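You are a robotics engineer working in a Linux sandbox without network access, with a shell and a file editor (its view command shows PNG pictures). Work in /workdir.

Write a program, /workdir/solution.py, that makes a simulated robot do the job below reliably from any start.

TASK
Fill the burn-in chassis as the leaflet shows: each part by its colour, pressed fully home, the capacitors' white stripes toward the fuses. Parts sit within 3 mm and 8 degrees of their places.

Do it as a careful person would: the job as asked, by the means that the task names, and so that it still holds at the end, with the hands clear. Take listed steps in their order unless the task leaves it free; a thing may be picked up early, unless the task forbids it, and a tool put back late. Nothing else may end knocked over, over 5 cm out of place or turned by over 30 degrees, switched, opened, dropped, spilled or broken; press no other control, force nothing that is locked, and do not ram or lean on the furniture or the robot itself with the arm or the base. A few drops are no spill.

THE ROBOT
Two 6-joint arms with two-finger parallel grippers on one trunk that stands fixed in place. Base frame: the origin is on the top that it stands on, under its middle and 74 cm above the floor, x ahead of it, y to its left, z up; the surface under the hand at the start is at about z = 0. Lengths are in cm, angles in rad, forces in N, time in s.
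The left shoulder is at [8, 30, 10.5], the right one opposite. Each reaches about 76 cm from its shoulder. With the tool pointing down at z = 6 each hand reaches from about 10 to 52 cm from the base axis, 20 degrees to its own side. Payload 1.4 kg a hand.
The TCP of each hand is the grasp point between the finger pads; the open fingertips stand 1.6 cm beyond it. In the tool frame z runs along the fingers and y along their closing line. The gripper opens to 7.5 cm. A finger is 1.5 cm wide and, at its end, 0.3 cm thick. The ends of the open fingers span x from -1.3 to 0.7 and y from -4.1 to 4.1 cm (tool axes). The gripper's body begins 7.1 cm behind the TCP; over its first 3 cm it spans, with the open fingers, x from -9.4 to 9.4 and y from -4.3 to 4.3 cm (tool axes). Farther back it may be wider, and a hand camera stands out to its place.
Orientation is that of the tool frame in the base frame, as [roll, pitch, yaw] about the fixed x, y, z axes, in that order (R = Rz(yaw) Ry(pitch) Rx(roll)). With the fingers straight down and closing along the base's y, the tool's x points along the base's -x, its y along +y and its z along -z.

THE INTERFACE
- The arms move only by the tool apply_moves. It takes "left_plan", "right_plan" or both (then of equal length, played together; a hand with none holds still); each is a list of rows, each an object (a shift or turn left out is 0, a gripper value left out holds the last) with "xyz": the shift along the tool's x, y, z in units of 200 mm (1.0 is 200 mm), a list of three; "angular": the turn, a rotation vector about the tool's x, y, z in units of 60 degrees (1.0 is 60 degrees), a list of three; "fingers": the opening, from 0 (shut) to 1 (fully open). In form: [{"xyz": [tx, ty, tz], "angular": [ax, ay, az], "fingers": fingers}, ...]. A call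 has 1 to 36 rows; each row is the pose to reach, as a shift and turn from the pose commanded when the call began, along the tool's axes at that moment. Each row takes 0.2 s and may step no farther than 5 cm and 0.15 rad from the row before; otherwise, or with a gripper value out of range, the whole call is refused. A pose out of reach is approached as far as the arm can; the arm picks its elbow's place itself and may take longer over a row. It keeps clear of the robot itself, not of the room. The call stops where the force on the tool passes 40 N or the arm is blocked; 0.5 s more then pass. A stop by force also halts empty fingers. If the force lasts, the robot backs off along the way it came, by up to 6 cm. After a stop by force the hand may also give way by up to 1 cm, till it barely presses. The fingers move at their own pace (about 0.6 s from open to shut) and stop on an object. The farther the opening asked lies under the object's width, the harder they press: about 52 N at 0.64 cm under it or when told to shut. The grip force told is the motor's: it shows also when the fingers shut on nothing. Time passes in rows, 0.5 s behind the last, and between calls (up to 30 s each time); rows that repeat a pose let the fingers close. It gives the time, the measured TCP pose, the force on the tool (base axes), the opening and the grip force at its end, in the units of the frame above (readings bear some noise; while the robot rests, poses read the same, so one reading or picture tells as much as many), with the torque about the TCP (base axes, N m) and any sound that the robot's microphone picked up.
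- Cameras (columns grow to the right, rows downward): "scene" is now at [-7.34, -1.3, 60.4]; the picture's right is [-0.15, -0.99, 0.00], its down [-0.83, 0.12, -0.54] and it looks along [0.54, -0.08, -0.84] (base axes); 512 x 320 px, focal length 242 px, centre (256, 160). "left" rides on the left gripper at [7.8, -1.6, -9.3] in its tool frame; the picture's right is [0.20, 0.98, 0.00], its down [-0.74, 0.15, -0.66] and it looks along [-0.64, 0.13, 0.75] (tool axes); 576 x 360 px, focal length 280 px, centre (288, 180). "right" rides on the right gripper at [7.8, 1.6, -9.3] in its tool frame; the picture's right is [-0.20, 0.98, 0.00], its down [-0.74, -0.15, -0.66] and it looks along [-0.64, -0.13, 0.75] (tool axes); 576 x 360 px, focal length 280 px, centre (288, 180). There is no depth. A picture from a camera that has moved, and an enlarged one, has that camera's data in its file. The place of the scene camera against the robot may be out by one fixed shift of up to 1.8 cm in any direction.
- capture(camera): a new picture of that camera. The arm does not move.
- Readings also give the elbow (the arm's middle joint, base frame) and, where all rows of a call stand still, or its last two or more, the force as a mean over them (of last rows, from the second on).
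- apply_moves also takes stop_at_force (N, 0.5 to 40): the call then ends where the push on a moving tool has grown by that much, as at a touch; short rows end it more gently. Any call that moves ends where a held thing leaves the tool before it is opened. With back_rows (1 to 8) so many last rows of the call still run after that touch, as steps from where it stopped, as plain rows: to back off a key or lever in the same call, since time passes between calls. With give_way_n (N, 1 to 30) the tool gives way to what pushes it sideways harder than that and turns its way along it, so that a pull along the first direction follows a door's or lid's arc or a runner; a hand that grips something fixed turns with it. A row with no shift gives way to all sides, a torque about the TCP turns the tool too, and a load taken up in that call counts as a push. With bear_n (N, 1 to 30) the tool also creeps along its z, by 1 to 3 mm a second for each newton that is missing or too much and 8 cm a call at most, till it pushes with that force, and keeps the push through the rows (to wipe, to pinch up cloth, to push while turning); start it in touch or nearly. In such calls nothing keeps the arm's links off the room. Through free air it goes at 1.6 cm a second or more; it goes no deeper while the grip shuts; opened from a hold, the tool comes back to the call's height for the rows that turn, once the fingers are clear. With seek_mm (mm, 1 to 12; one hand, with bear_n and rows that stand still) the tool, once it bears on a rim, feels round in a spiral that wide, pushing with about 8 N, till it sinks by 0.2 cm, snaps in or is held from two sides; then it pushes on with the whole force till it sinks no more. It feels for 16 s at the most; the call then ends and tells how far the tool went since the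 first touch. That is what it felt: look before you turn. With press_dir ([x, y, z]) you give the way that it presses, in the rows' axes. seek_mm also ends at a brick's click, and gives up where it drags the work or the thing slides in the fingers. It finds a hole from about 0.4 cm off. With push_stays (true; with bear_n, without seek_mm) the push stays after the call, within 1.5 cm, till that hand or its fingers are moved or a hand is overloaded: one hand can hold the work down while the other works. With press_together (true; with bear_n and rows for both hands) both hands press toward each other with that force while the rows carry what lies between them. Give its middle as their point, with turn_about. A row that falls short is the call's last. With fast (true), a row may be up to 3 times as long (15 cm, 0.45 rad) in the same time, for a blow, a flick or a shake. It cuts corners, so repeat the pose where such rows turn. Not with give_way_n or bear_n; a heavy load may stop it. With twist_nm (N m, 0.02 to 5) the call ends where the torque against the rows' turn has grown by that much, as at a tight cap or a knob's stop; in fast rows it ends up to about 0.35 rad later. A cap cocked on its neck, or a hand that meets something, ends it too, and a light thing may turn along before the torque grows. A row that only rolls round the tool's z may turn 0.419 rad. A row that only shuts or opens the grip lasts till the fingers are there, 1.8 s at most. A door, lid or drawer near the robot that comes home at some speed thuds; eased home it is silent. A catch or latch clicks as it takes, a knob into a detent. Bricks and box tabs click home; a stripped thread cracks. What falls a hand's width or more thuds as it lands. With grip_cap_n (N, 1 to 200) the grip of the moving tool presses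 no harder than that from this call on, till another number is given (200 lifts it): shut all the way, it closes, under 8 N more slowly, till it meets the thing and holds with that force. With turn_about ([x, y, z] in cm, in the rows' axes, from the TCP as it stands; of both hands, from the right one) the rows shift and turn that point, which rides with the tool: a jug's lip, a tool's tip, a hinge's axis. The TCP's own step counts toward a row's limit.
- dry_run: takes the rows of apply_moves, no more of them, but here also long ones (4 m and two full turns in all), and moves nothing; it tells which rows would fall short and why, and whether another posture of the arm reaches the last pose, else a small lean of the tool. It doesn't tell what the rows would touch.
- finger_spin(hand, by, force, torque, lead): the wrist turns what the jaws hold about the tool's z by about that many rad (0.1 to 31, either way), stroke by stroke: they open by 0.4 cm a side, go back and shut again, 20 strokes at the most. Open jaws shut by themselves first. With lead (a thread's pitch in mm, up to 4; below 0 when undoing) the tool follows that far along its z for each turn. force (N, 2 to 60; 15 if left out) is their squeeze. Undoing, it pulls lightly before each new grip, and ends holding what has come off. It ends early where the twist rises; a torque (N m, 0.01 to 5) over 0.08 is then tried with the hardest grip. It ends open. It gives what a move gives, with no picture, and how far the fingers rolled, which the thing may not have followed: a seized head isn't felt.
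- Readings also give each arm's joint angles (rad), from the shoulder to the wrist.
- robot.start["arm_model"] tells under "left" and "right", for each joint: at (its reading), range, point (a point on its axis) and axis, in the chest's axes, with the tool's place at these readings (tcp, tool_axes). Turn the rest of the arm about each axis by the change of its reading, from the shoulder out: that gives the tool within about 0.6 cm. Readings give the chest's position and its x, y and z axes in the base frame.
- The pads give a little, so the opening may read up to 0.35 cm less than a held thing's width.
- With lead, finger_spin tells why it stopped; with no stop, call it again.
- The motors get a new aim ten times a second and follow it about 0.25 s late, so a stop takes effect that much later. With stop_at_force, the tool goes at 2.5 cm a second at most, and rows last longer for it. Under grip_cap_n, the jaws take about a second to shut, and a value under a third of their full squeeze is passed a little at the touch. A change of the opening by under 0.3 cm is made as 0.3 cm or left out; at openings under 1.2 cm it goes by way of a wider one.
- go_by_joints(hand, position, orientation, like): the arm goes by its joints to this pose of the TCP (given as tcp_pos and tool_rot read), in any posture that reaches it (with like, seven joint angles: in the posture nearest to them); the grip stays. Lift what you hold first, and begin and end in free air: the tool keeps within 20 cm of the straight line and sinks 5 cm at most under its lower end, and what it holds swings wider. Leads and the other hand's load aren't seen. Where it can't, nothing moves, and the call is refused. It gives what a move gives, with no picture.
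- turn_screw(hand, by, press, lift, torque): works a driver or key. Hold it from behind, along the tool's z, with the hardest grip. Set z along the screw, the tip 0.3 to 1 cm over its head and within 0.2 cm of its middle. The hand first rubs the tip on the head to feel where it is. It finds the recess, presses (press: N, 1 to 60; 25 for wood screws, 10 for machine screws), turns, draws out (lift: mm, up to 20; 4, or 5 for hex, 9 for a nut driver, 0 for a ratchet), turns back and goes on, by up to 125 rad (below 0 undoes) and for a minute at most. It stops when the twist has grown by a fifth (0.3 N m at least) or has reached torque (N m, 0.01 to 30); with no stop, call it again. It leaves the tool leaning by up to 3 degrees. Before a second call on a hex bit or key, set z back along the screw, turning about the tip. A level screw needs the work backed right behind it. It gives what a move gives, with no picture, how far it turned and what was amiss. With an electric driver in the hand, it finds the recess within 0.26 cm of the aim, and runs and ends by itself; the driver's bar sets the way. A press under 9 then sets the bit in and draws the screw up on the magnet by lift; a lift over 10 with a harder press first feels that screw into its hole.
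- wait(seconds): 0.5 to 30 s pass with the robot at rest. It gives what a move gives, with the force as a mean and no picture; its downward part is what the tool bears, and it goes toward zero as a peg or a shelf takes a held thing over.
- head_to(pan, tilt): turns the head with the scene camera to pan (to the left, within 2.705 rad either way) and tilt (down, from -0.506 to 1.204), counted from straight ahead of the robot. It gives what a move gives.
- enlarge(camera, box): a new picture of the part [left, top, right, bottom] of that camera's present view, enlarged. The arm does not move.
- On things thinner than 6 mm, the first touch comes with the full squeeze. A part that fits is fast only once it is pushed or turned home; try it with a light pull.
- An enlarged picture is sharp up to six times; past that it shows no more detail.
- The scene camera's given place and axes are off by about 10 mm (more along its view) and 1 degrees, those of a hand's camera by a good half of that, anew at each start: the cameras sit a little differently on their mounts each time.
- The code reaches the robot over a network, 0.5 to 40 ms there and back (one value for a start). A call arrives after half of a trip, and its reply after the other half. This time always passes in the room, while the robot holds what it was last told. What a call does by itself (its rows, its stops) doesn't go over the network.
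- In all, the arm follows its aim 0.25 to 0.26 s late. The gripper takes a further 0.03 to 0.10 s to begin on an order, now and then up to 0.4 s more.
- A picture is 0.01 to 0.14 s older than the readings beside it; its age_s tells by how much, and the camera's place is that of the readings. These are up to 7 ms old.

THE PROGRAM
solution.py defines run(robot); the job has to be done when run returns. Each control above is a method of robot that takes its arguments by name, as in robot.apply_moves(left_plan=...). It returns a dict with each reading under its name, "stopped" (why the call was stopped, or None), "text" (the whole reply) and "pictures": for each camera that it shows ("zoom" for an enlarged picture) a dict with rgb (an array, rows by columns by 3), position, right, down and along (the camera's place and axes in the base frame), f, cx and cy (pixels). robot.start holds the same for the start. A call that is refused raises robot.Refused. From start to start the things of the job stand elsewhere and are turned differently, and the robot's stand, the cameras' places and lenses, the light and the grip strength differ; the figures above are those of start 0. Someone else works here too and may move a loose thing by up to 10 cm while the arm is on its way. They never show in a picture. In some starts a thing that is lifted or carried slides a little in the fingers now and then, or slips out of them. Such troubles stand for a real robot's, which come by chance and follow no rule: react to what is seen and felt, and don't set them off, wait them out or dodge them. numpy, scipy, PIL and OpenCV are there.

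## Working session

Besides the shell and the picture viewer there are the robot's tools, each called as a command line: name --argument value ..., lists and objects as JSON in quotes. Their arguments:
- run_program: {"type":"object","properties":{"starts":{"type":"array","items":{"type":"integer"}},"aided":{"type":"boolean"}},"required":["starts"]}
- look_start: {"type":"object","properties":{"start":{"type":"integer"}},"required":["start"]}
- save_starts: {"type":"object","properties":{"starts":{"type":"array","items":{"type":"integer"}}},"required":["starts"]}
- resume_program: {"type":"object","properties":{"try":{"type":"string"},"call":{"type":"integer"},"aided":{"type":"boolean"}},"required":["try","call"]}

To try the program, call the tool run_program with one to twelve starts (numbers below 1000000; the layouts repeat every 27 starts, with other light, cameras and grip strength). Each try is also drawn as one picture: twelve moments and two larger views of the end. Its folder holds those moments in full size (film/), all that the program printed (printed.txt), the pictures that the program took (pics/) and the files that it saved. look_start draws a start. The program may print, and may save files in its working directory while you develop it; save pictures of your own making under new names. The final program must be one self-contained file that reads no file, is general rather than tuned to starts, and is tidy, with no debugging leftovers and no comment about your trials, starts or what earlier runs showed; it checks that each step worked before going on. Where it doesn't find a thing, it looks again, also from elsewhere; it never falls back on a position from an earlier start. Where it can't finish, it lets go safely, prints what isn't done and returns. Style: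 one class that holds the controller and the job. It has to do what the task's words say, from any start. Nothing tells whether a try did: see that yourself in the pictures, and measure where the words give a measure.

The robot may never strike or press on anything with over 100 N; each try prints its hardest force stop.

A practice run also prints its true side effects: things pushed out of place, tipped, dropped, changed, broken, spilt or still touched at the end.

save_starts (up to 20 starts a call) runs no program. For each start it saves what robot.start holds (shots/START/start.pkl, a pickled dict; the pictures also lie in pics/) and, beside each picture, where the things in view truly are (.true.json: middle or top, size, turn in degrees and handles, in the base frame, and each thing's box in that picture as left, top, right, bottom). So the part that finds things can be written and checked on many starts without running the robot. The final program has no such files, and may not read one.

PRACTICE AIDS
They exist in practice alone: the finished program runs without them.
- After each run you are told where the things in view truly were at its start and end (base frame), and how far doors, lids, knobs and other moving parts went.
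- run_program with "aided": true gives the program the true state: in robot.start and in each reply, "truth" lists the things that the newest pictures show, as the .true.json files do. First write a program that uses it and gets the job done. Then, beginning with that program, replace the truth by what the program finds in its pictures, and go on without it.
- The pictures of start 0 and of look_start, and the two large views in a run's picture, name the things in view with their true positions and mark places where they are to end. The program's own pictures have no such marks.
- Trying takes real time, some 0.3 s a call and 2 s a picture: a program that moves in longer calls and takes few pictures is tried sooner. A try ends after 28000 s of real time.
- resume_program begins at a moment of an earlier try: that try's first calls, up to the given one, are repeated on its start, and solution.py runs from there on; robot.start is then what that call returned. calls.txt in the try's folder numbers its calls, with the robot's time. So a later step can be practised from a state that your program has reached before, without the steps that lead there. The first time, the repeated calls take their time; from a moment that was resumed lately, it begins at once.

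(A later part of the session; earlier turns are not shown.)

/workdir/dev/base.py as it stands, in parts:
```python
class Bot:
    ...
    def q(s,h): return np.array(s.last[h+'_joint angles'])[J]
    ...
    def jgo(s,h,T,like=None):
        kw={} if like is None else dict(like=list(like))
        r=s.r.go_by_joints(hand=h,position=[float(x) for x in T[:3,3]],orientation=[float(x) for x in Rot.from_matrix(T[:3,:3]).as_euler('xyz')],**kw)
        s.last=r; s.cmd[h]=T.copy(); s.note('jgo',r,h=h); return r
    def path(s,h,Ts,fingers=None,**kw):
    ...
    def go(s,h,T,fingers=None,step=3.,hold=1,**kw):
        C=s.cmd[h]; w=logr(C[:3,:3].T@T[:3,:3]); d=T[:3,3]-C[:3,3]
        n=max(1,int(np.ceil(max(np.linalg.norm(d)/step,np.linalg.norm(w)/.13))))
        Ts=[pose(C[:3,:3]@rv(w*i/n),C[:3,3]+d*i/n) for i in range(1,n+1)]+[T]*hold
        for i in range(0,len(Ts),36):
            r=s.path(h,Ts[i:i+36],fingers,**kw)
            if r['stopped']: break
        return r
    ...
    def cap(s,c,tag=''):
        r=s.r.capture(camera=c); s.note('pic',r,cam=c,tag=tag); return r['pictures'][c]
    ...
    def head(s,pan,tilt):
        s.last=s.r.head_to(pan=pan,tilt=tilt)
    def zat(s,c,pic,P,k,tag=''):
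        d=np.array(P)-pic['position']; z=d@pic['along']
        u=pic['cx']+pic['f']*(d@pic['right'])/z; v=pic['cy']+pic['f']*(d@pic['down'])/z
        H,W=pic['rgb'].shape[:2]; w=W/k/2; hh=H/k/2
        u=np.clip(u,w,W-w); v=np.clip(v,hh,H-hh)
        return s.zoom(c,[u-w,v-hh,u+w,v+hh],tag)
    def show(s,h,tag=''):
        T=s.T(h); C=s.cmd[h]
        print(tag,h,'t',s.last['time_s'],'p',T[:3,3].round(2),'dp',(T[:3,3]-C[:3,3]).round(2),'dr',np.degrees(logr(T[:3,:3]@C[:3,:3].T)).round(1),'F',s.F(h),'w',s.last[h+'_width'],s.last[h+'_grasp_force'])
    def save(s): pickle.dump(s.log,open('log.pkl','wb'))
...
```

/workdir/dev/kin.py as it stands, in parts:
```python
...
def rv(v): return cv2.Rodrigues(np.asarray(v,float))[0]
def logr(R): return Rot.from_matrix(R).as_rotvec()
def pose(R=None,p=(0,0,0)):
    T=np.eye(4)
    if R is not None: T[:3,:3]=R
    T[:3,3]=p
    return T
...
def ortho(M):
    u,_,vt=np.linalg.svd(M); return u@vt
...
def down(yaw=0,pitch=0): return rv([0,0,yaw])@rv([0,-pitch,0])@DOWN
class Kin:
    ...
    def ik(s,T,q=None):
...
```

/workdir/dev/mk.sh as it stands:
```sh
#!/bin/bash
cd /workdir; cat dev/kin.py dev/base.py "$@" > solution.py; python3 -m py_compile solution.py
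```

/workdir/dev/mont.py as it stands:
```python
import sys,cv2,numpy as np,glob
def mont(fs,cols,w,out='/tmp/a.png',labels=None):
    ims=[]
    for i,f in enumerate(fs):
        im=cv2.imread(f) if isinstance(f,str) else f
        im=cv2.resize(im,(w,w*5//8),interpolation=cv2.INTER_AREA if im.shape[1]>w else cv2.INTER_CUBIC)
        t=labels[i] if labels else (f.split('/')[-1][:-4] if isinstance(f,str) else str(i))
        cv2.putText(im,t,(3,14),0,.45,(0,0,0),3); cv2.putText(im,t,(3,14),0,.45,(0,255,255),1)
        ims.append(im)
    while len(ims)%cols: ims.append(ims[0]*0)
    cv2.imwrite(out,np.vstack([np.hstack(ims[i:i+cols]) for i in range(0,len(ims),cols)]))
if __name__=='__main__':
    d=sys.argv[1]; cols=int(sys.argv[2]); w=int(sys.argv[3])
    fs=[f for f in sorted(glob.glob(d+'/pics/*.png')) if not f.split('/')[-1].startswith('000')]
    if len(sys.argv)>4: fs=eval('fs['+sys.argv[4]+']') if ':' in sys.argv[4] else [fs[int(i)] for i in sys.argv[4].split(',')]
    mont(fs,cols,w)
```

View /tmp/a.png

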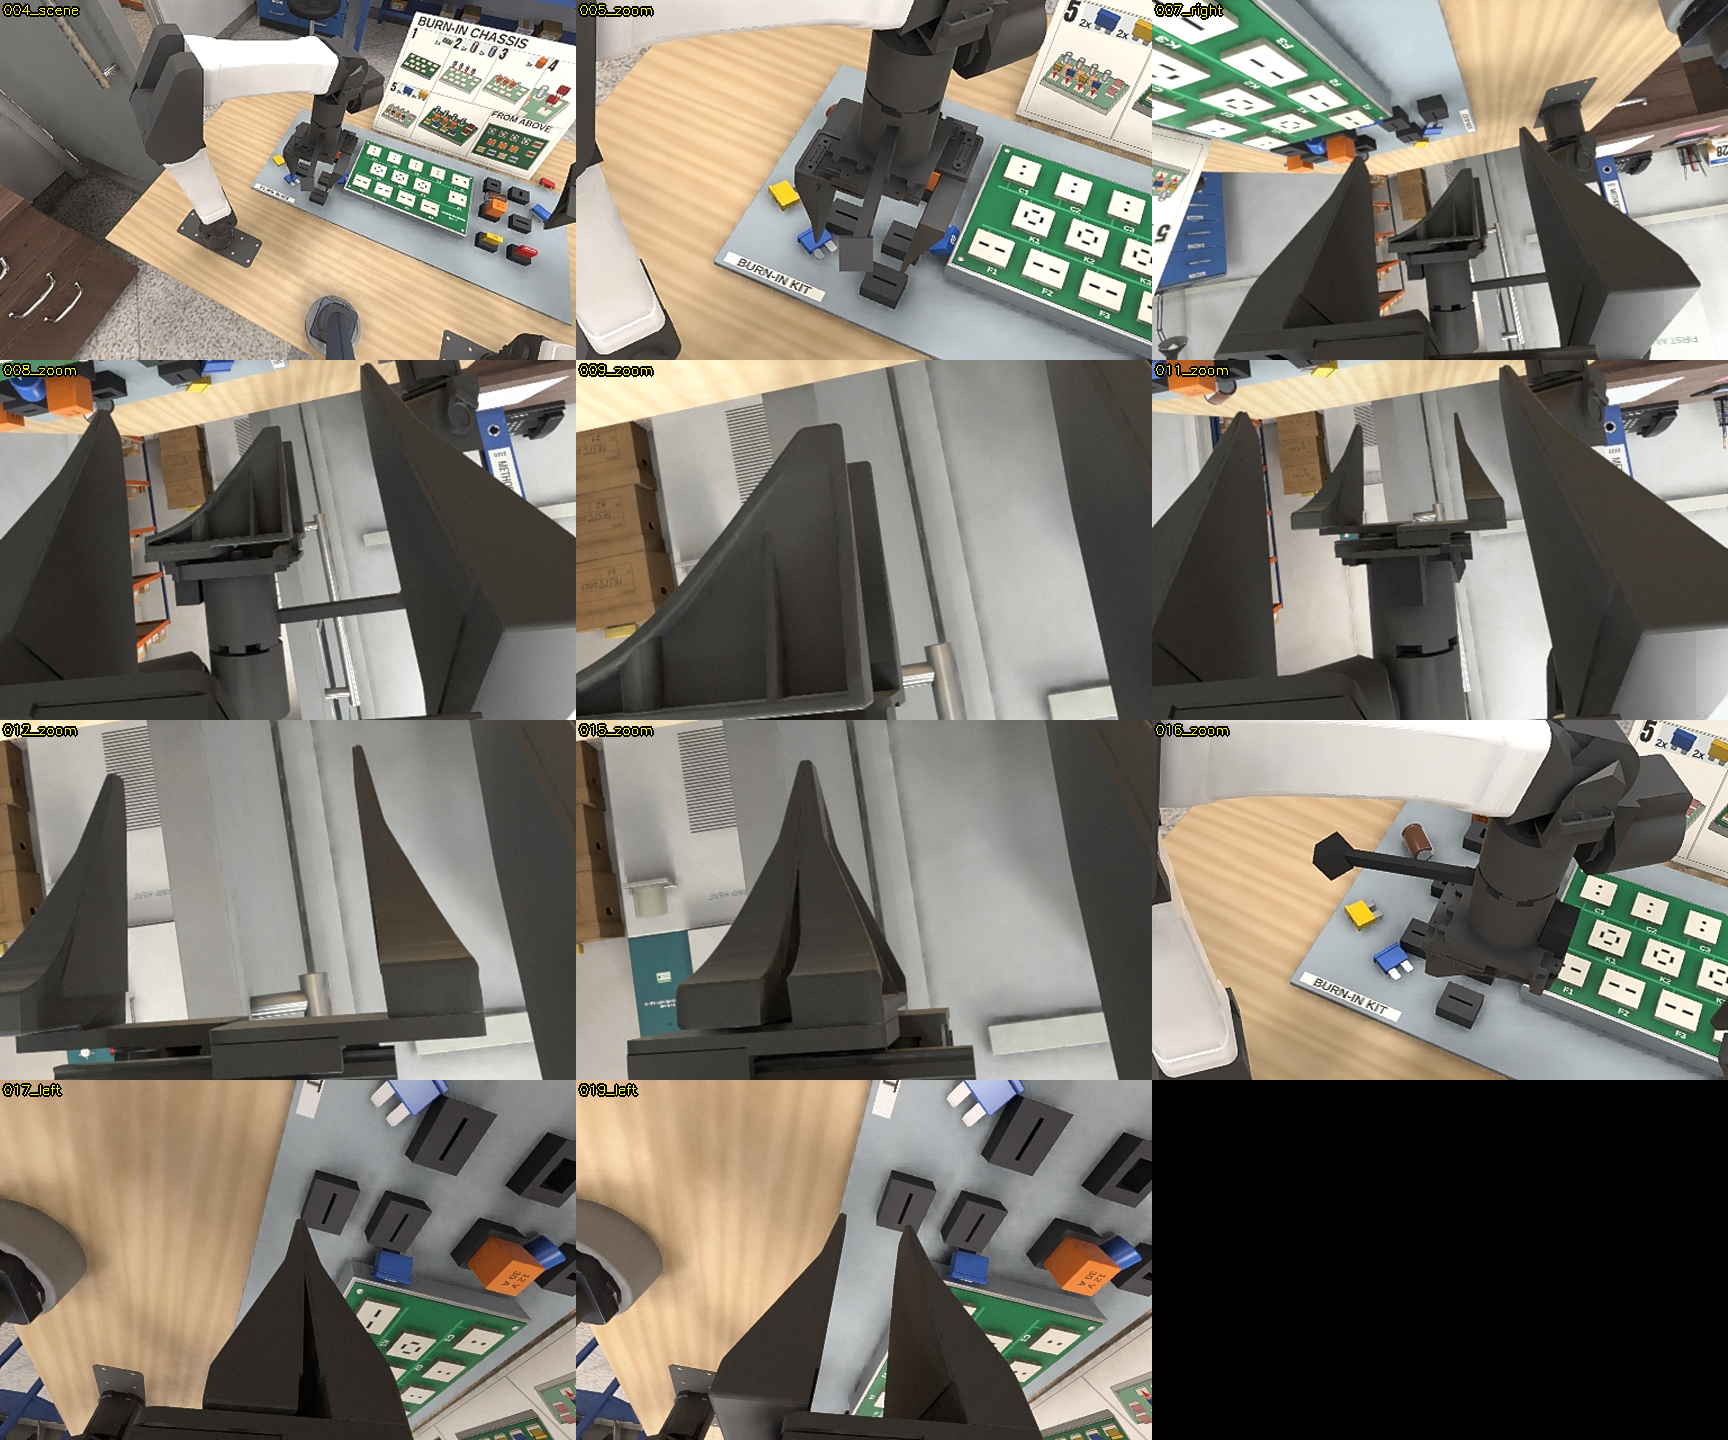

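```bash
cd /workdir
cat > dev/e2.py <<'E'
def job(b):
    t0=time.time()
    b.jgo('left',pose(down(.6,.1),[30,45,13]))
    b.jgo('right',pose(down(-.6,.1),[30,-45,13]))
    b.head(-.12,.95)
    sc=b.cap('scene','wide')
    b.zat('scene',sc,[37.5,-6,4],4.2,'chassis')
    for P in ([41,1,4],[41,-13,4],[33,1,4],[33,-13,4],[42,16,2],[42,-28,2],[30,16,2],[30,-28,2],[55,-22,8]):
        b.zat('scene',sc,P,6)
    b.zat('scene',sc,[62,-13,13],2.5)
    for h,sg in(('right',1),('left',-1)):
        base=np.array([6,-30.*sg,0])
        for (x,y,z,yaw,tilt) in [(33,-10,12,0,.15),(30,-6,12,.3,.15),(30,-6,9,0,0),(33,-12,10,1.2,.1),(33,-3,10,1.0,.3),(36,-12,9,1.7,.2),(36,-4,9,-.5,.3),(36,-6,9,0,.5),(28,-8,15,.3,.3),(33,-10,12,0,.15)]:
            if h=='left': y=-y-7; yaw=-yaw
            az=np.arctan2(y-base[1],x-base[0])
            R=rv(np.array([np.sin(az),-np.cos(az),0])*tilt)@down(yaw)
            T=pose(R,[x,y,z]); q,e=b.k[h].ik(T,b.q(h))
            if e>.1: print('skip',x,y,z); continue
            b.go(h,T); b.show(h); b.cap(h,'cal')
        b.go(h,pose(down(-.6*sg,.1),[30,-45*sg,13]))
    print('real',time.time()-t0)
E
dev/mk.sh dev/e2.py
```

```text
(no output)
```

run_program --starts '[0]'

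```text
start 0: the program ran to its end; ended at 52 s after 57 calls; force stops 0; side effects: none; picture: runs/006_start0/film.png
truly, at the start (base frame, cm): blue plug-in capacitor middle [41.9, 12.6, 2.1], turned 155.0 degrees; brown plug-in capacitor middle [42.6, 25.7, 2.1], turned 135.0 degrees; brown plug-in capacitor middle [43.1, -26.2, 2.1], turned 7.0 degrees; blue plug-in capacitor middle [43.0, -36.1, 2.1], turned 147.0 degrees; orange plug-in relay middle [38.5, 13.0, 3.6], turned -90.0 degrees; orange plug-in relay middle [51.0, 20.1, 2.1], turned -89.0 degrees; orange plug-in relay middle [38.5, -25.0, 3.6], turned -90.0 degrees; red shorting link middle [53.5, -37.7, 1.2], turned 73.0 degrees; red shorting link middle [30.5, -31.5, 3.1], turned -90.0 degrees; yellow blade fuse middle [30.5, -25.0, 3.1], turned -90.0 degrees; blue blade fuse middle [32.0, 9.8, 2.0], turned -179.0 degrees; yellow blade fuse middle [31.3, 26.7, 1.3], turned -123.0 degrees; blue blade fuse middle [26.9, 21.0, 1.3], turned 152.0 degrees; burn-in chassis middle [37.5, -6.0, 2.5], turned -90.0 degrees; burn-in kit board middle [36.5, -6.0, 1.3], turned -90.0 degrees; burn-in leaflet middle [63.5, -13.0, 13.3], turned -90.0 degrees
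truly, at the end (base frame, cm): blue plug-in capacitor middle [41.9, 12.6, 2.1], turned 155.0 degrees; brown plug-in capacitor middle [42.6, 25.7, 2.1], turned 135.0 degrees; brown plug-in capacitor middle [43.1, -26.2, 2.1], turned 7.0 degrees; blue plug-in capacitor middle [43.0, -36.1, 2.1], turned 147.0 degrees; orange plug-in relay middle [38.5, 13.0, 3.6], turned -90.0 degrees; orange plug-in relay middle [51.0, 20.1, 2.1], turned -89.0 degrees; orange plug-in relay middle [38.5, -25.0, 3.6], turned -90.0 degrees; red shorting link middle [53.5, -37.7, 1.2], turned 73.0 degrees; red shorting link middle [30.5, -31.5, 3.1], turned -90.0 degrees; yellow blade fuse middle [30.5, -25.0, 3.1], turned -90.0 degrees; blue blade fuse middle [32.0, 9.8, 2.0], turned -179.0 degrees; yellow blade fuse middle [31.3, 26.7, 1.3], turned -123.0 degrees; blue blade fuse middle [26.9, 21.0, 1.3], turned 152.0 degrees; burn-in chassis middle [37.5, -6.0, 2.5], turned -90.0 degrees; burn-in kit board middle [36.5, -6.0, 1.3], turned -90.0 degrees
 right t 6.5 p [ 32.61 -10.3   12.16] dp [-0.39 -0.3   0.16] dr [-0.1  0.4  0.3] F [-5.7 -3.5 -2.8] w 7.5 0.1
 right t 7.8 p [29.57 -6.34 12.05] dp [-0.43 -0.34  0.05] dr [ 0.2  0.6 -0.9] F [-4.1 -5.4 -2.7] w 7.5 0.0
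 right t 9.1 p [29.59 -6.03  9.14] dp [-0.41 -0.03  0.14] dr [ 0.8 -0.3  1.3] F [-4.8 -4.1 -2.2] w 7.5 0.0
 right t 11.9 p [ 32.78 -11.9    9.69] dp [-0.22  0.1  -0.31] dr [-0.7  0.7 -0.5] F [5.1 4.5 1.4] w 7.5 0.0
 right t 13.2 p [32.59 -3.6  10.1 ] dp [-0.41 -0.6   0.1 ] dr [-0.7  0.7  0.5] F [-4.1 -3.6 -1.9] w 7.5 0.0
 right t 15.1 p [ 35.89 -11.63   8.42] dp [-0.11  0.37 -0.58] dr [ 0.2  1.1 -0.7] F [4.9 4.2 0.6] w 7.5 0.0
 right t 19.2 p [35.84 -4.05  8.49] dp [-0.16 -0.05 -0.51] dr [-0.9  1.   1.3] F [5.  3.2 1. ] w 7.5 0.0
 right t 21.0 p [35.83 -5.84  8.6 ] dp [-0.17  0.16 -0.4 ] dr [-0.7  1.2 -0.5] F [3.  3.8 0.6] w 7.5 0.1
 right t 22.5 p [28.13 -7.69 14.05] dp [ 0.13  0.31 -0.95] dr [-0.2  1.  -0.8] F [ 1.2  0.8 -2.9] w 7.5 0.1
 right t 23.8 p [32.6  -9.94 11.81] dp [-0.4   0.06 -0.19] dr [ 0.3 -0.2  1. ] F [-5.8 -3.8 -3.1] w 7.5 0.2
 left t 30.8 p [32.9   3.02 11.98] dp [-0.1   0.02 -0.02] dr [-0.5 -0.5 -0.4] F [-5.7  5.  -3.4] w 7.5 0.0
 left t 32.1 p [29.84 -0.95 12.16] dp [-0.16  0.05  0.16] dr [-0.8 -0.   0.9] F [-6.1  6.5 -4.3] w 7.5 0.0
 left t 33.4 p [29.65 -1.    9.15] dp [-0.35  0.    0.15] dr [-0.7 -0.2 -1.3] F [-5.8  6.3 -3.4] w 7.5 0.0
 left t 36.2 p [32.87  4.91  9.48] dp [-0.13 -0.09 -0.52] dr [1.2 0.8 1. ] F [ 4.3 -4.8  2. ] w 7.5 0.0
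 left t 37.6 p [32.86 -3.38 10.31] dp [-0.14  0.62  0.31] dr [ 0.8  0.1 -0.6] F [-3.1  4.8 -1.9] w 7.5 0.1
 left t 39.6 p [35.74  4.84  8.41] dp [-0.26 -0.16 -0.59] dr [0.3 1.3 0.7] F [ 5.1 -5.8  0.4] w 7.5 0.1
 left t 43.7 p [35.91 -2.95  8.29] dp [-0.09  0.05 -0.71] dr [ 0.9  1.1 -1.2] F [ 6.9 -5.1  1.4] w 7.5 0.1
 left t 45.5 p [35.92 -1.13  8.49] dp [-0.08 -0.13 -0.51] dr [1.1 1.2 0.9] F [ 5.1 -4.7  1.6] w 7.5 0.1
 left t 47.0 p [27.98  0.86 14.01] dp [-0.02 -0.14 -0.99] dr [0.1 1.2 0.9] F [-1.   0.6 -3.8] w 7.5 0.0
 left t 48.3 p [32.67  3.09 12.16] dp [-0.33  0.09  0.16] dr [-0.5 -0.2 -1. ] F [-5.7  4.3 -3.3] w 7.5 0.1
real 53.67436623573303
```

```bash
cd /workdir; python3 dev/mont.py runs/006_start0 3 600 1:13; cp /tmp/a.png /tmp/b.png; python3 dev/mont.py runs/006_start0 3 520 13:22
```

```text
(no output)
```

View /tmp/b.png

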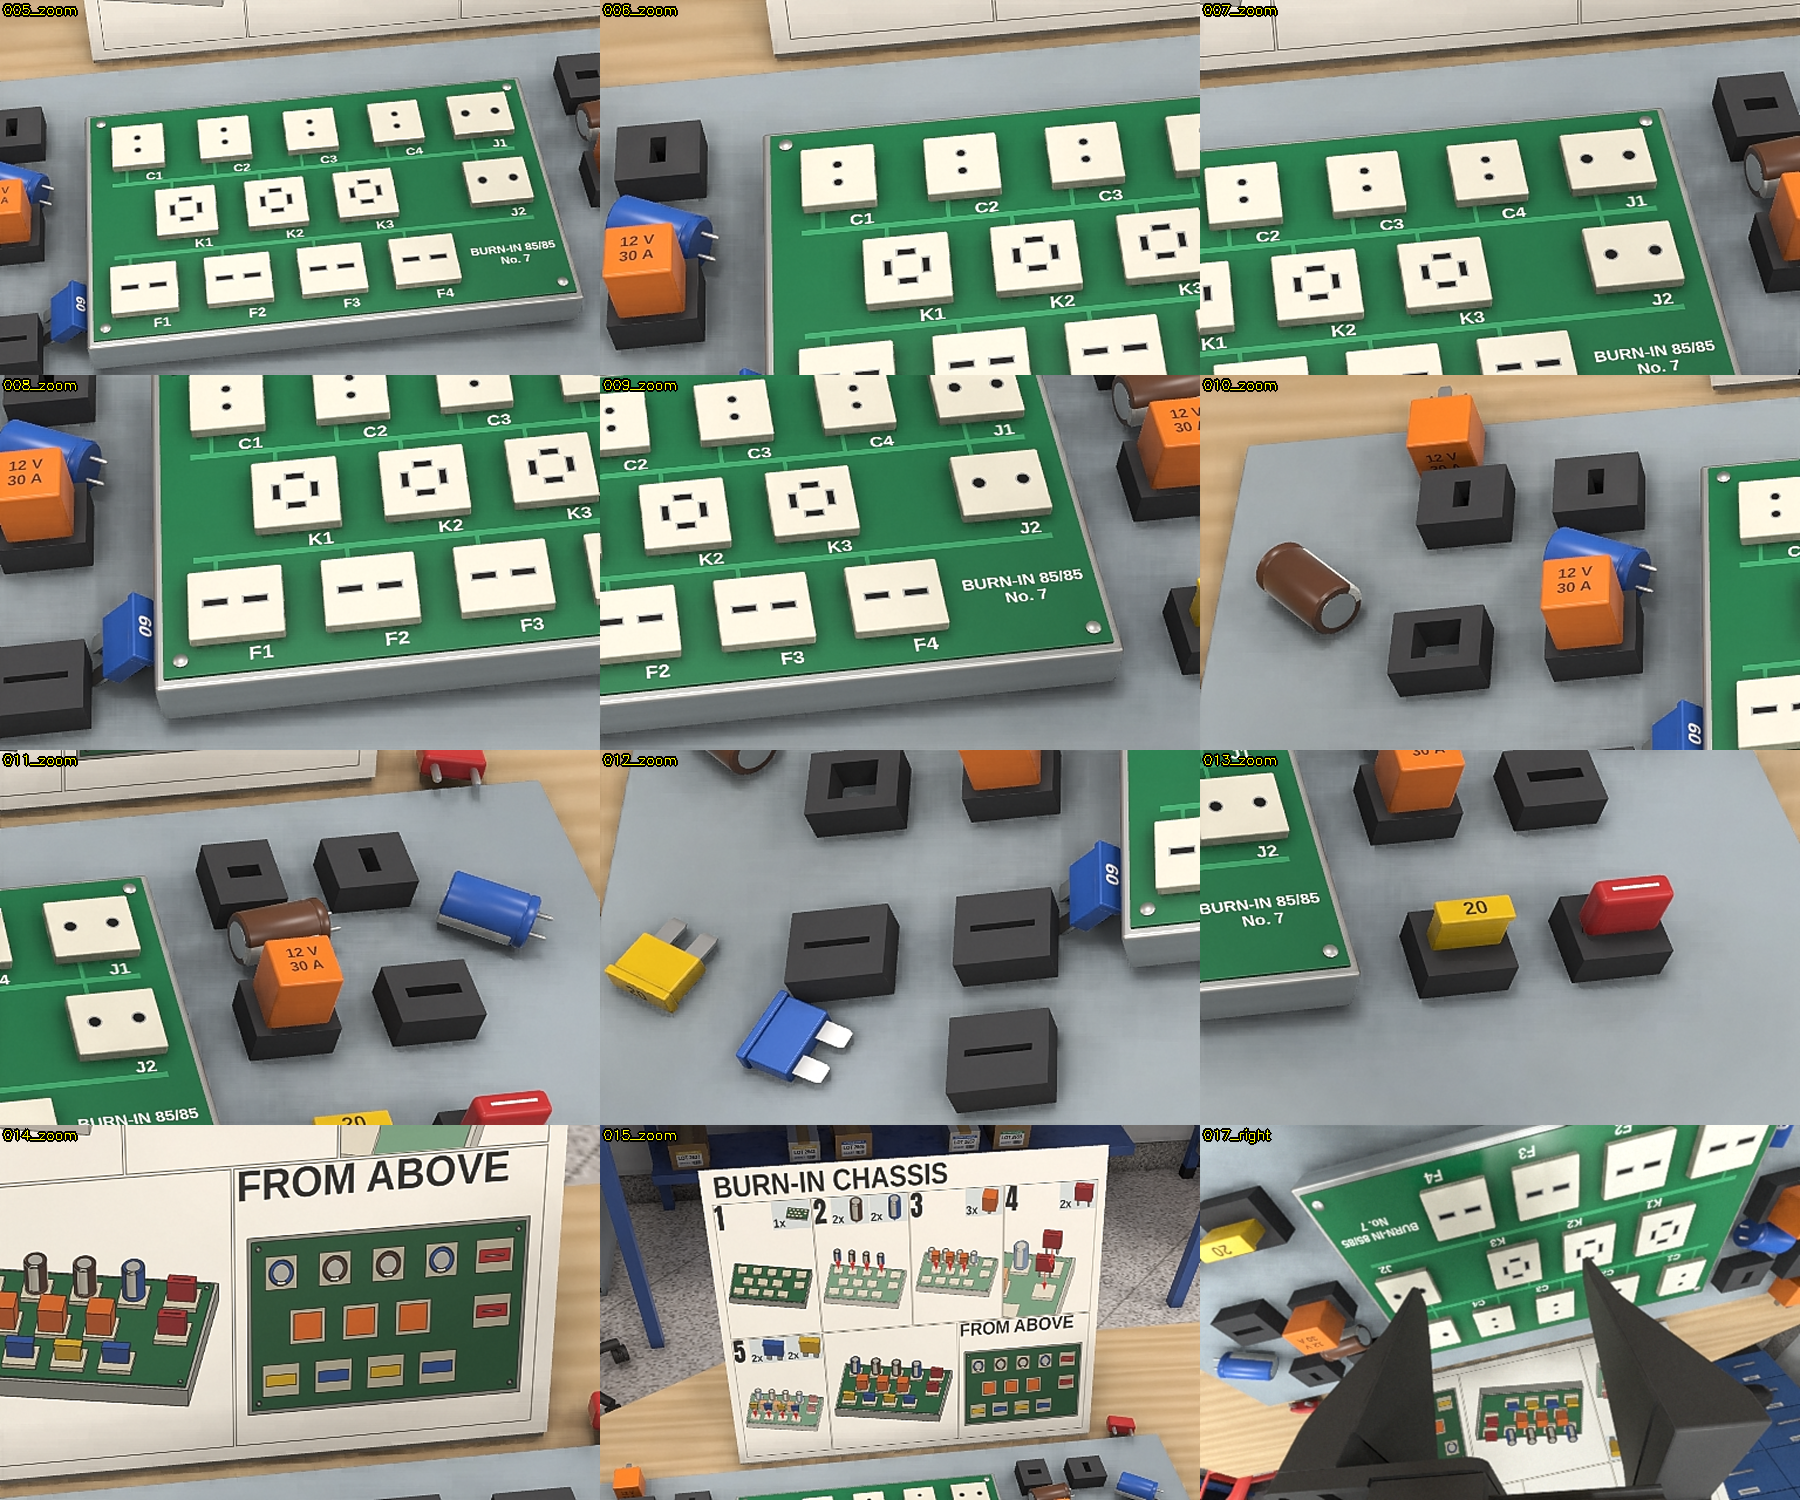

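View /tmp/a.png

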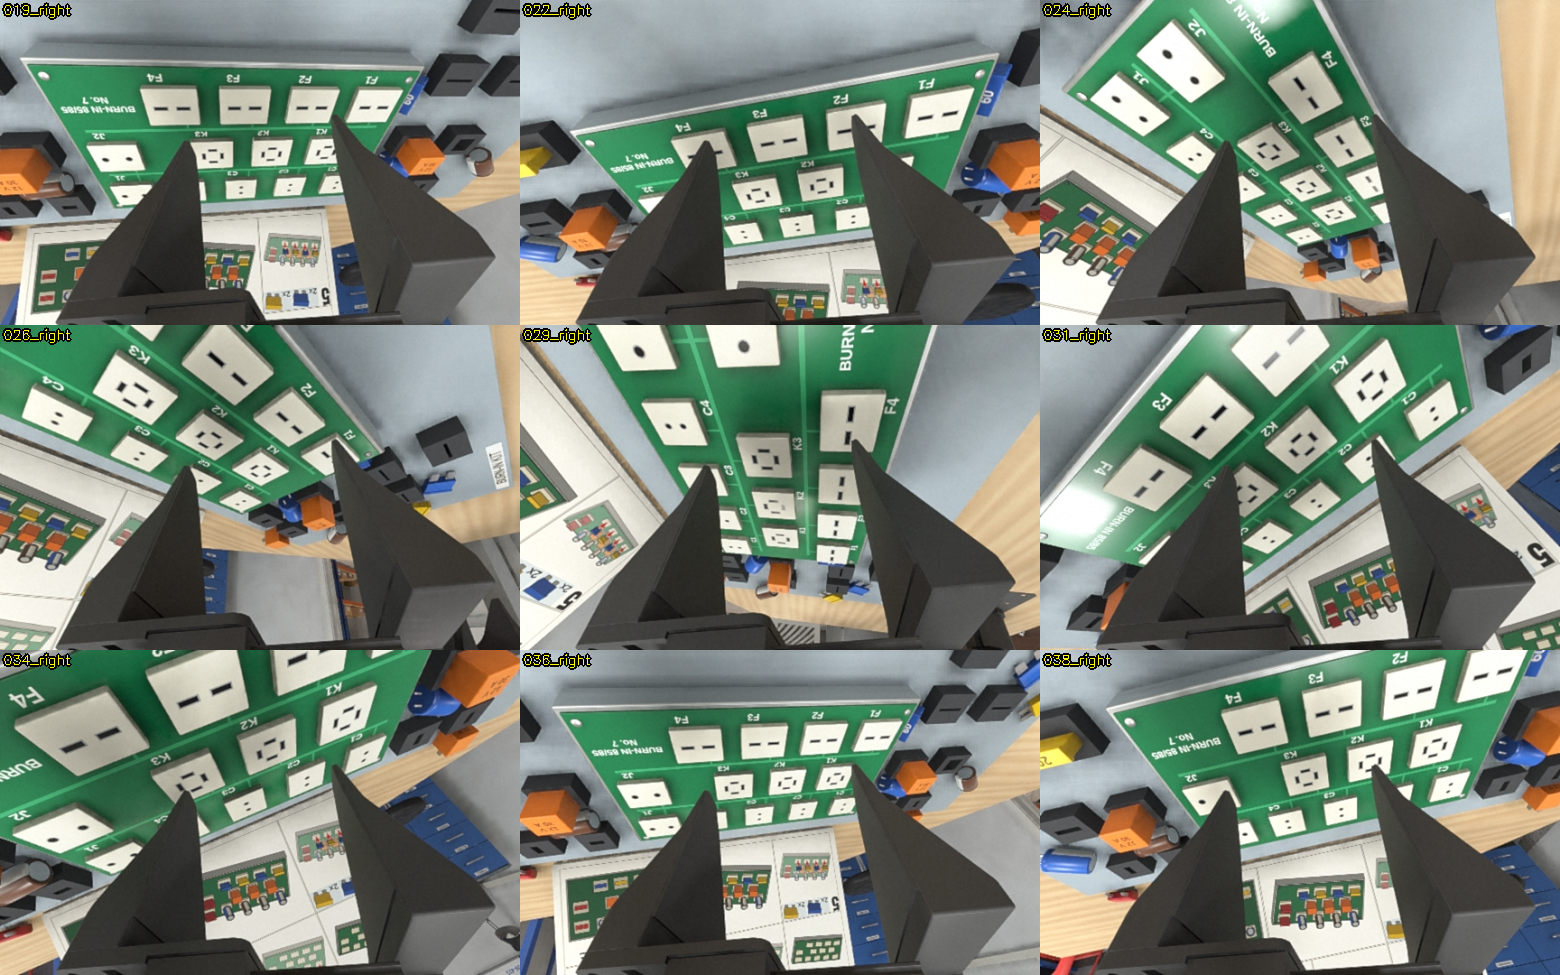

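```bash
cd /workdir; cat > dev/vis0.py <<'E'
import sys; sys.path.insert(0,'/workdir/dev')
from kin import *
def camT(p): return pose(ortho(np.array([p['right'],p['down'],p['along']]).T),p['position'])
def proj(p,C,P):
    c=(np.asarray(P)-C[:3,3])@C[:3,:3]
    return np.stack([p['cx']-.5+p['f']*c[...,0]/c[...,2],p['cy']-.5+p['f']*c[...,1]/c[...,2]],-1)
def back(p,C,uv,z):
    uv=np.asarray(uv,float); d=np.stack([(uv[...,0]+.5-p['cx'])/p['f'],(uv[...,1]+.5-p['cy'])/p['f'],np.ones(uv.shape[:-1])],-1)@C[:3,:3].T
    return C[:3,3]+d*((z-C[2,3])/d[...,2])[...,None]
def rect(p,C,c,z,hx,hy,s):
    X,Y=np.meshgrid(c[0]+hx-np.arange(int(2*hx*s))/s,c[1]+hy-np.arange(int(2*hy*s))/s,indexing='ij')
    uv=proj(p,C,np.stack([X,Y,X*0+z],-1)).astype(np.float32)
    return cv2.remap(p['rgb'],uv[...,0],uv[...,1],cv2.INTER_CUBIC)
def pics(run):
    L=pickle.load(open(f'/workdir/runs/{run}/log.pkl','rb')); out=[]
    for e in L:
        if e['kind']=='pic':
            p=dict(list(e['r']['pictures'].values())[0]); p.update(cam=e['cam'],tag=e['tag'],state=e['state'],cmd=e['cmd'],truth=e['r'].get('truth')); out.append(p)
    return out
def holes(p):
    g=p['rgb'].min(2).astype(np.float32)
    k=cv2.getStructuringElement(cv2.MORPH_ELLIPSE,(21,21))
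    bg=cv2.morphologyEx(cv2.GaussianBlur(g,(0,0),.7),cv2.MORPH_CLOSE,k)
    m=((g<bg*.6)&(bg>90)).astype(np.uint8)
    n,lab,st,cen=cv2.connectedComponentsWithStats(m)
    out=[]
    for i in range(1,n):
        x,y,w,h,a=st[i]
        if a<4 or a>900 or x<4 or y<4 or x+w>g.shape[1]-4 or y+h>g.shape[0]-4: continue
        sl=np.s_[y-4:y+h+4,x-4:x+w+4]
        mm=(lab[sl]==i).astype(np.uint8); d1=cv2.dilate(mm,np.ones((3,3))); d2=cv2.dilate(mm,np.ones((5,5)))
        ring=(d2>0)&(d1==0)
        c=p['rgb'][sl][ring].astype(float); 
        if np.percentile(c.min(1),15)<.72*np.median(c.max(1)): continue
        wht=np.median(g[sl][ring]); blk=np.percentile(g[sl][mm>0],30)
        wgt=np.clip((wht*.9-g[sl])/(wht*.9-blk),0,1)*d1
        yy,xx=np.mgrid[sl]
        out.append(((wgt*xx).sum()/wgt.sum(),(wgt*yy).sum()/wgt.sum(),wgt.sum()))
    return np.array(out).reshape(-1,3)
E
cat > /tmp/t.py <<'E'
import sys; sys.path.insert(0,'/workdir/dev')
from vis0 import *
P=pics('006_start0')
p=P[1]; C=camT(p); h=holes(p); X=back(p,C,h[:,:2],4.2)-[37.5,-6,0]
X=X[np.lexsort((X[:,1],np.round(X[:,0]/5.3)))]
print(X[:,:2].round(2).tolist())
E
python3 /tmp/t.py
```

```text
[[-11.33, -12.79], [-11.33, -11.63], [-11.31, 3.9], [-11.33, 8.73], [-11.33, 11.82], [-6.16, -7.35], [-6.16, -5.74], [-6.16, -1.93], [-6.17, -0.33], [-6.16, 3.47], [-6.17, 5.07], [-6.17, 8.87], [-6.17, 10.46], [1.92, -17.94], [-0.92, -12.94], [-0.92, -11.03], [-0.94, -4.66], [-0.18, -3.87], [-1.69, -3.86], [-0.95, -3.06], [-0.95, 0.75], [-0.2, 1.54], [-1.7, 1.54], [-0.95, 2.35], [-0.96, 6.15], [-0.21, 6.95], [-1.71, 6.95], [-0.96, 7.75], [-1.07, 12.87], [4.51, -12.97], [4.51, -11.06], [5.0, -6.59], [3.99, -6.59], [4.98, -1.18], [3.98, -1.17], [4.97, 4.23], [3.96, 4.24], [4.95, 9.63], [3.95, 9.63], [12.96, -20.92], [12.95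, -20.0], [12.95, -19.07], [12.95, -18.15], [12.94, -17.23], [12.94, -16.31], [12.94, -15.39], [12.93, -14.48], [12.93, -13.56], [12.92, -11.73], [12.92, -10.83], [12.92, -9.92], [12.91, -9.01], [12.91, -8.11], [12.91, -7.2], [12.9, -6.29], [12.9, -5.4], [12.89, -4.5], [12.89, -3.6], [12.89, -2.71], [12.88, -1.81], [12.88, -0.91], [12.88, -0.03], [12.87, 0.87], [12.87, 2.65], [12.86, 3.53], [12.86, 4.42], [12.86, 5.29], [12.85, 6.18], [12.85, 7.07], [12.85, 7.95], [12.84, 8.82], [12.84, 9.7], [12.84, 10.58], [12.83, 11.33], [16.28, 4.83], [13.45, 11.54], [14.24, 11.6], [15.06, 11.66], [15.89, 11.73], [16.71, 11.79]]
```

```bash
cd /workdir; cat >> dev/vis0.py <<'E'
def hole_model():
    H=[]
    for y in (10.8,5.4,0,-5.4):
        H+=[(5.4+.5,y),(5.4-.5,y),(-5.2,y+.8),(-5.2,y-.8)]
    for y in (8.1,2.7,-2.7): H+=[(.75,y),(-.75,y),(0,y+.8),(0,y-.8)]
    for x in (5.4,0): H+=[(x,-10.8+.95),(x,-10.8-.95)]
    return np.array([(x,y,4.2) for x,y in H])
def upd(C,v): return pose(rv(v[3:])@C[:3,:3],C[:3,3]+v[:3])
def pnp(p,org,C=None,H=None):
    H=(hole_model() if H is None else H)+[org[0],org[1],0]; C=camT(p) if C is None else C
    h=holes(p); X=back(p,C,h[:,:2],4.2)[:,:2]
    best=(-1,)
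    for a in np.radians(np.arange(-8,9,1.)):
      for sc in (.9,.95,1,1.05,1.1):
        c0=np.array(org[:2]); Y=(X-c0)@rv([0,0,a])[:2,:2].T*sc+c0
        D=(H[None,:,:2]-Y[:,None]).reshape(-1,2); D=D[np.linalg.norm(D,axis=1)<3.5]
        s=(np.linalg.norm(D[:,None]-D[None],axis=2)<.3).sum(1)
        if s.max()>best[0]: best=(s.max(),Y+D[s.argmax()])
    d=np.linalg.norm(best[1][:,None]-H[None,:,:2],axis=2); j=d.argmin(1); i=np.where(d.min(1)<.35)[0]; j=j[i]
    for it in range(3):
        r=least_squares(lambda v:(proj(p,upd(C,v),H[j])-h[i,:2]).ravel(),np.zeros(6),loss='cauchy',f_scale=[2,.5,.3][it])
        C=upd(C,r.x); d=np.linalg.norm(h[:,None,:2]-proj(p,C,H)[None],axis=2); i=np.where(d.min(1)<[3,1.5,1][it])[0]; j=d.argmin(1)[i]
    return C,h[i,:2],j,np.sqrt((d.min(1)[i]**2).mean())
E
cat > /tmp/t.py <<'E'
import sys; sys.path.insert(0,'/workdir/dev')
from vis0 import *
P=pics('006_start0'); org=[37.5,-6]
obs=[]
for n,p in enumerate(P):
    if not(1<=n<=5 or p['tag']=='cal'): continue
    C0=camT(p); C,uv,j,rms=pnp(p,org); obs.append((p,C,uv,j))
    print(n,p['cam'],len(j),round(rms,2),(C[:3,3]-C0[:3,3]).round(2),np.degrees(logr(C[:3,:3]@C0[:3,:3].T)).round(2))
H=hole_model()+[37.5,-6,0]
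def f(v):
    Hh=H.copy(); Hh[:,:2]+=v[:64].reshape(-1,2)
    out=[v[:64]*.3]
    for k,(p,C,uv,j) in enumerate(obs):
        pp=dict(p); pp['f']=p['f']*(1+v[64+(p['cam']=='left')]*(p['cam']!='scene')); 
        out.append((proj(pp,upd(C,v[66+6*k:72+6*k]),Hh[j])-uv).ravel())
    return np.concatenate(out)
r=least_squares(f,np.zeros(66+6*len(obs)),loss='cauchy',f_scale=.3)
print(r.x[:64].reshape(-1,2).round(3).tolist(), r.x[64:66],np.std(r.fun))
p,C=obs[0][:2]
np.save('/tmp/C.npy',C)
im=rect(p,C,[37.5,-6],4.2,10,16,40)
for k in range(-16,17): cv2.line(im,(int((16-k)*40),0),(int((16-k)*40),12),(255,0,0),1)
for k in range(-10,11): cv2.line(im,(0,int((10-k)*40)),(12,int((10-k)*40)),(255,0,0),1)
cv2.imwrite('/tmp/a.png',im[...,::-1])
E
python3 /tmp/t.py
```

```text
1 scene 32 0.05 [1.19 0.62 0.17] [0.39 0.23 0.19]
2 scene 22 0.11 [1.2  0.63 0.19] [0.39 0.25 0.18]
3 scene 19 0.08 [1.22 0.64 0.19] [0.39 0.26 0.17]
4 scene 22 0.11 [1.17 0.65 0.16] [0.37 0.21 0.18]
5 scene 23 0.09 [1.2  0.61 0.16] [0.4  0.24 0.19]
12 right 27 0.09 [-0.06 -0.07  0.08] [ 1.46 -0.84  0.15]
13 right 28 0.08 [-0.07  0.08 -0.01] [ 1.57 -0.48 -0.17]
14 right 18 0.07 [-0.12  0.06 -0.01] [ 1.54 -0.59  0.44]
15 right 27 0.11 [-0.19  0.2  -0.29] [ 1.99 -0.2   0.  ]
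16 right 23 0.14 [ 0.01 -0.04 -0.18] [ 1.51 -0.26  0.61]
17 right 25 0.2 [-0.16  0.19 -0.33] [2.23 0.11 0.27]
18 right 21 0.1 [-0.21 -0.14  0.16] [ 0.86 -0.58  0.84]
19 right 25 0.15 [-0.23 -0.    0.14] [ 1.05 -0.51  0.29]
20 right 26 0.08 [-0.07  0.2  -0.04] [ 1.67 -0.82  0.05]
21 right 27 0.09 [-0.16  0.03  0.05] [ 1.53 -0.9   0.52]
22 left 27 0.08 [ 1.78  0.15 -0.48] [1.69 3.08 2.36]
23 left 24 0.07 [ 1.63 -0.07 -0.46] [2.24 2.84 2.62]
24 left 19 0.13 [ 1.81  0.14 -0.67] [2.16 2.5  2.14]
25 left 23 0.08 [ 0.41 -0.3  -0.5 ] [2.2  2.81 2.78]
26 left 28 0.1 [ 0.88 -0.01 -0.42] [2.55 2.96 2.15]
27 left 7 0.52 [-1.31  0.08 -1.68] [-0.55 -0.39  5.63]
28 left 22 0.16 [ 2.09  0.77 -0.89] [1.85 3.53 1.83]
29 left 25 0.15 [ 1.66  0.18 -0.5 ] [1.66 3.89 2.16]
30 left 24 0.07 [ 1.64 -0.1  -0.54] [2.   3.03 2.5 ]
31 left 25 0.09 [ 1.73  0.08 -0.49] [1.66 3.03 2.13]
[[0.003, 0.005], [-0.001, 0.004], [0.006, 0.005], [0.006, -0.0], [0.001, 0.003], [-0.001, 0.002], [0.006, 0.002], [0.007, -0.004], [0.0, 0.003], [-0.001, 0.003], [0.001, -0.001], [0.001, -0.007], [-0.0, 0.003], [-0.002, 0.003], [0.001, -0.003], [0.0, -0.003], [0.005, -0.003], [0.006, -0.004], [-0.009, 0.004], [-0.007, 0.004], [0.003, -0.006], [0.005, -0.006], [-0.006, 0.002], [-0.008, 0.003], [0.002, -0.007], [0.004, -0.007], [-0.01, 0.002], [-0.008, 0.002], [-0.0, -0.0], [-0.003, 0.001], [0.0, 0.001], [0.001, 0.0]] [-0.00025605  0.00013104] 0.06105807925295503
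```

View /tmp/a.png

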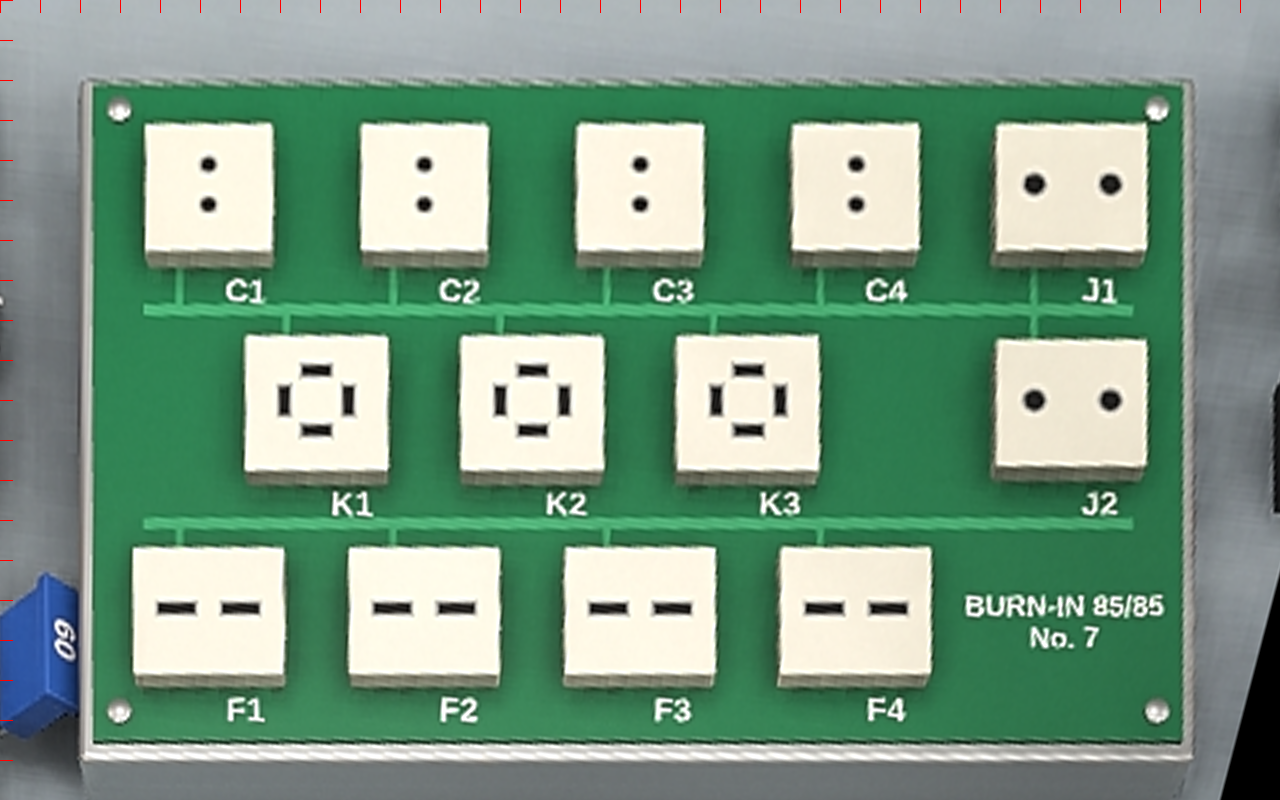

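```bash
cd /workdir
cat > dev/e3.py <<'E'
def job(b):
    t0=time.time(); rng=np.random.default_rng(1)
    yc=[t for t in b.r.start['truth'] if 'chassis' in t['name']][0]['centre'][1]
    b.jgo('left',pose(down(.6,.1),[30,45,13]))
    b.jgo('right',pose(down(-.6,.1),[30,-45,13]))
    for h,sg in(('right',1),('left',-1)):
        base=np.array([6,-30.*sg,0]); n=0
        b.go(h,pose(down(0,.1),[30,yc-5*sg,12]))
        while n<40:
            yaw=rng.uniform(-1.2,2.4)*sg; tilt=rng.uniform(-.1,.5); z=rng.uniform(9,13)
            x,y=np.array([37,yc-3*sg])+rng.uniform(-1,1,2)*[3,8]-np.array([np.cos(yaw),np.sin(yaw)])*rng.uniform(1,6)
            az=np.arctan2(y-base[1],x-base[0])
            R=rv(np.array([np.sin(az),-np.cos(az),0])*tilt)@down(yaw)
            T=pose(R,[x,y,z]); q,e=b.k[h].ik(T,b.q(h))
            if e>.05 or x>40 or q[3]>1.5 or abs(q[5])>1.95: continue
            C=b.cmd[h]; dq=np.abs(q-b.q(h))
            if dq[5]>2: continue
            b.go(h,T); b.cap(h,'cal'); n+=1
            if n%4==0:
                b.go(h,pose(R,T[:3,3]+rng.normal(size=3)*.4)); b.cap(h,'cal')
        b.go(h,pose(down(0,.1),[30,yc-5*sg,12]))
        b.go(h,pose(down(-.6*sg,.1),[30,-45*sg,13]))
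    print('real',time.time()-t0)
E
dev/mk.sh dev/e3.py
```

```text
(no output)
```

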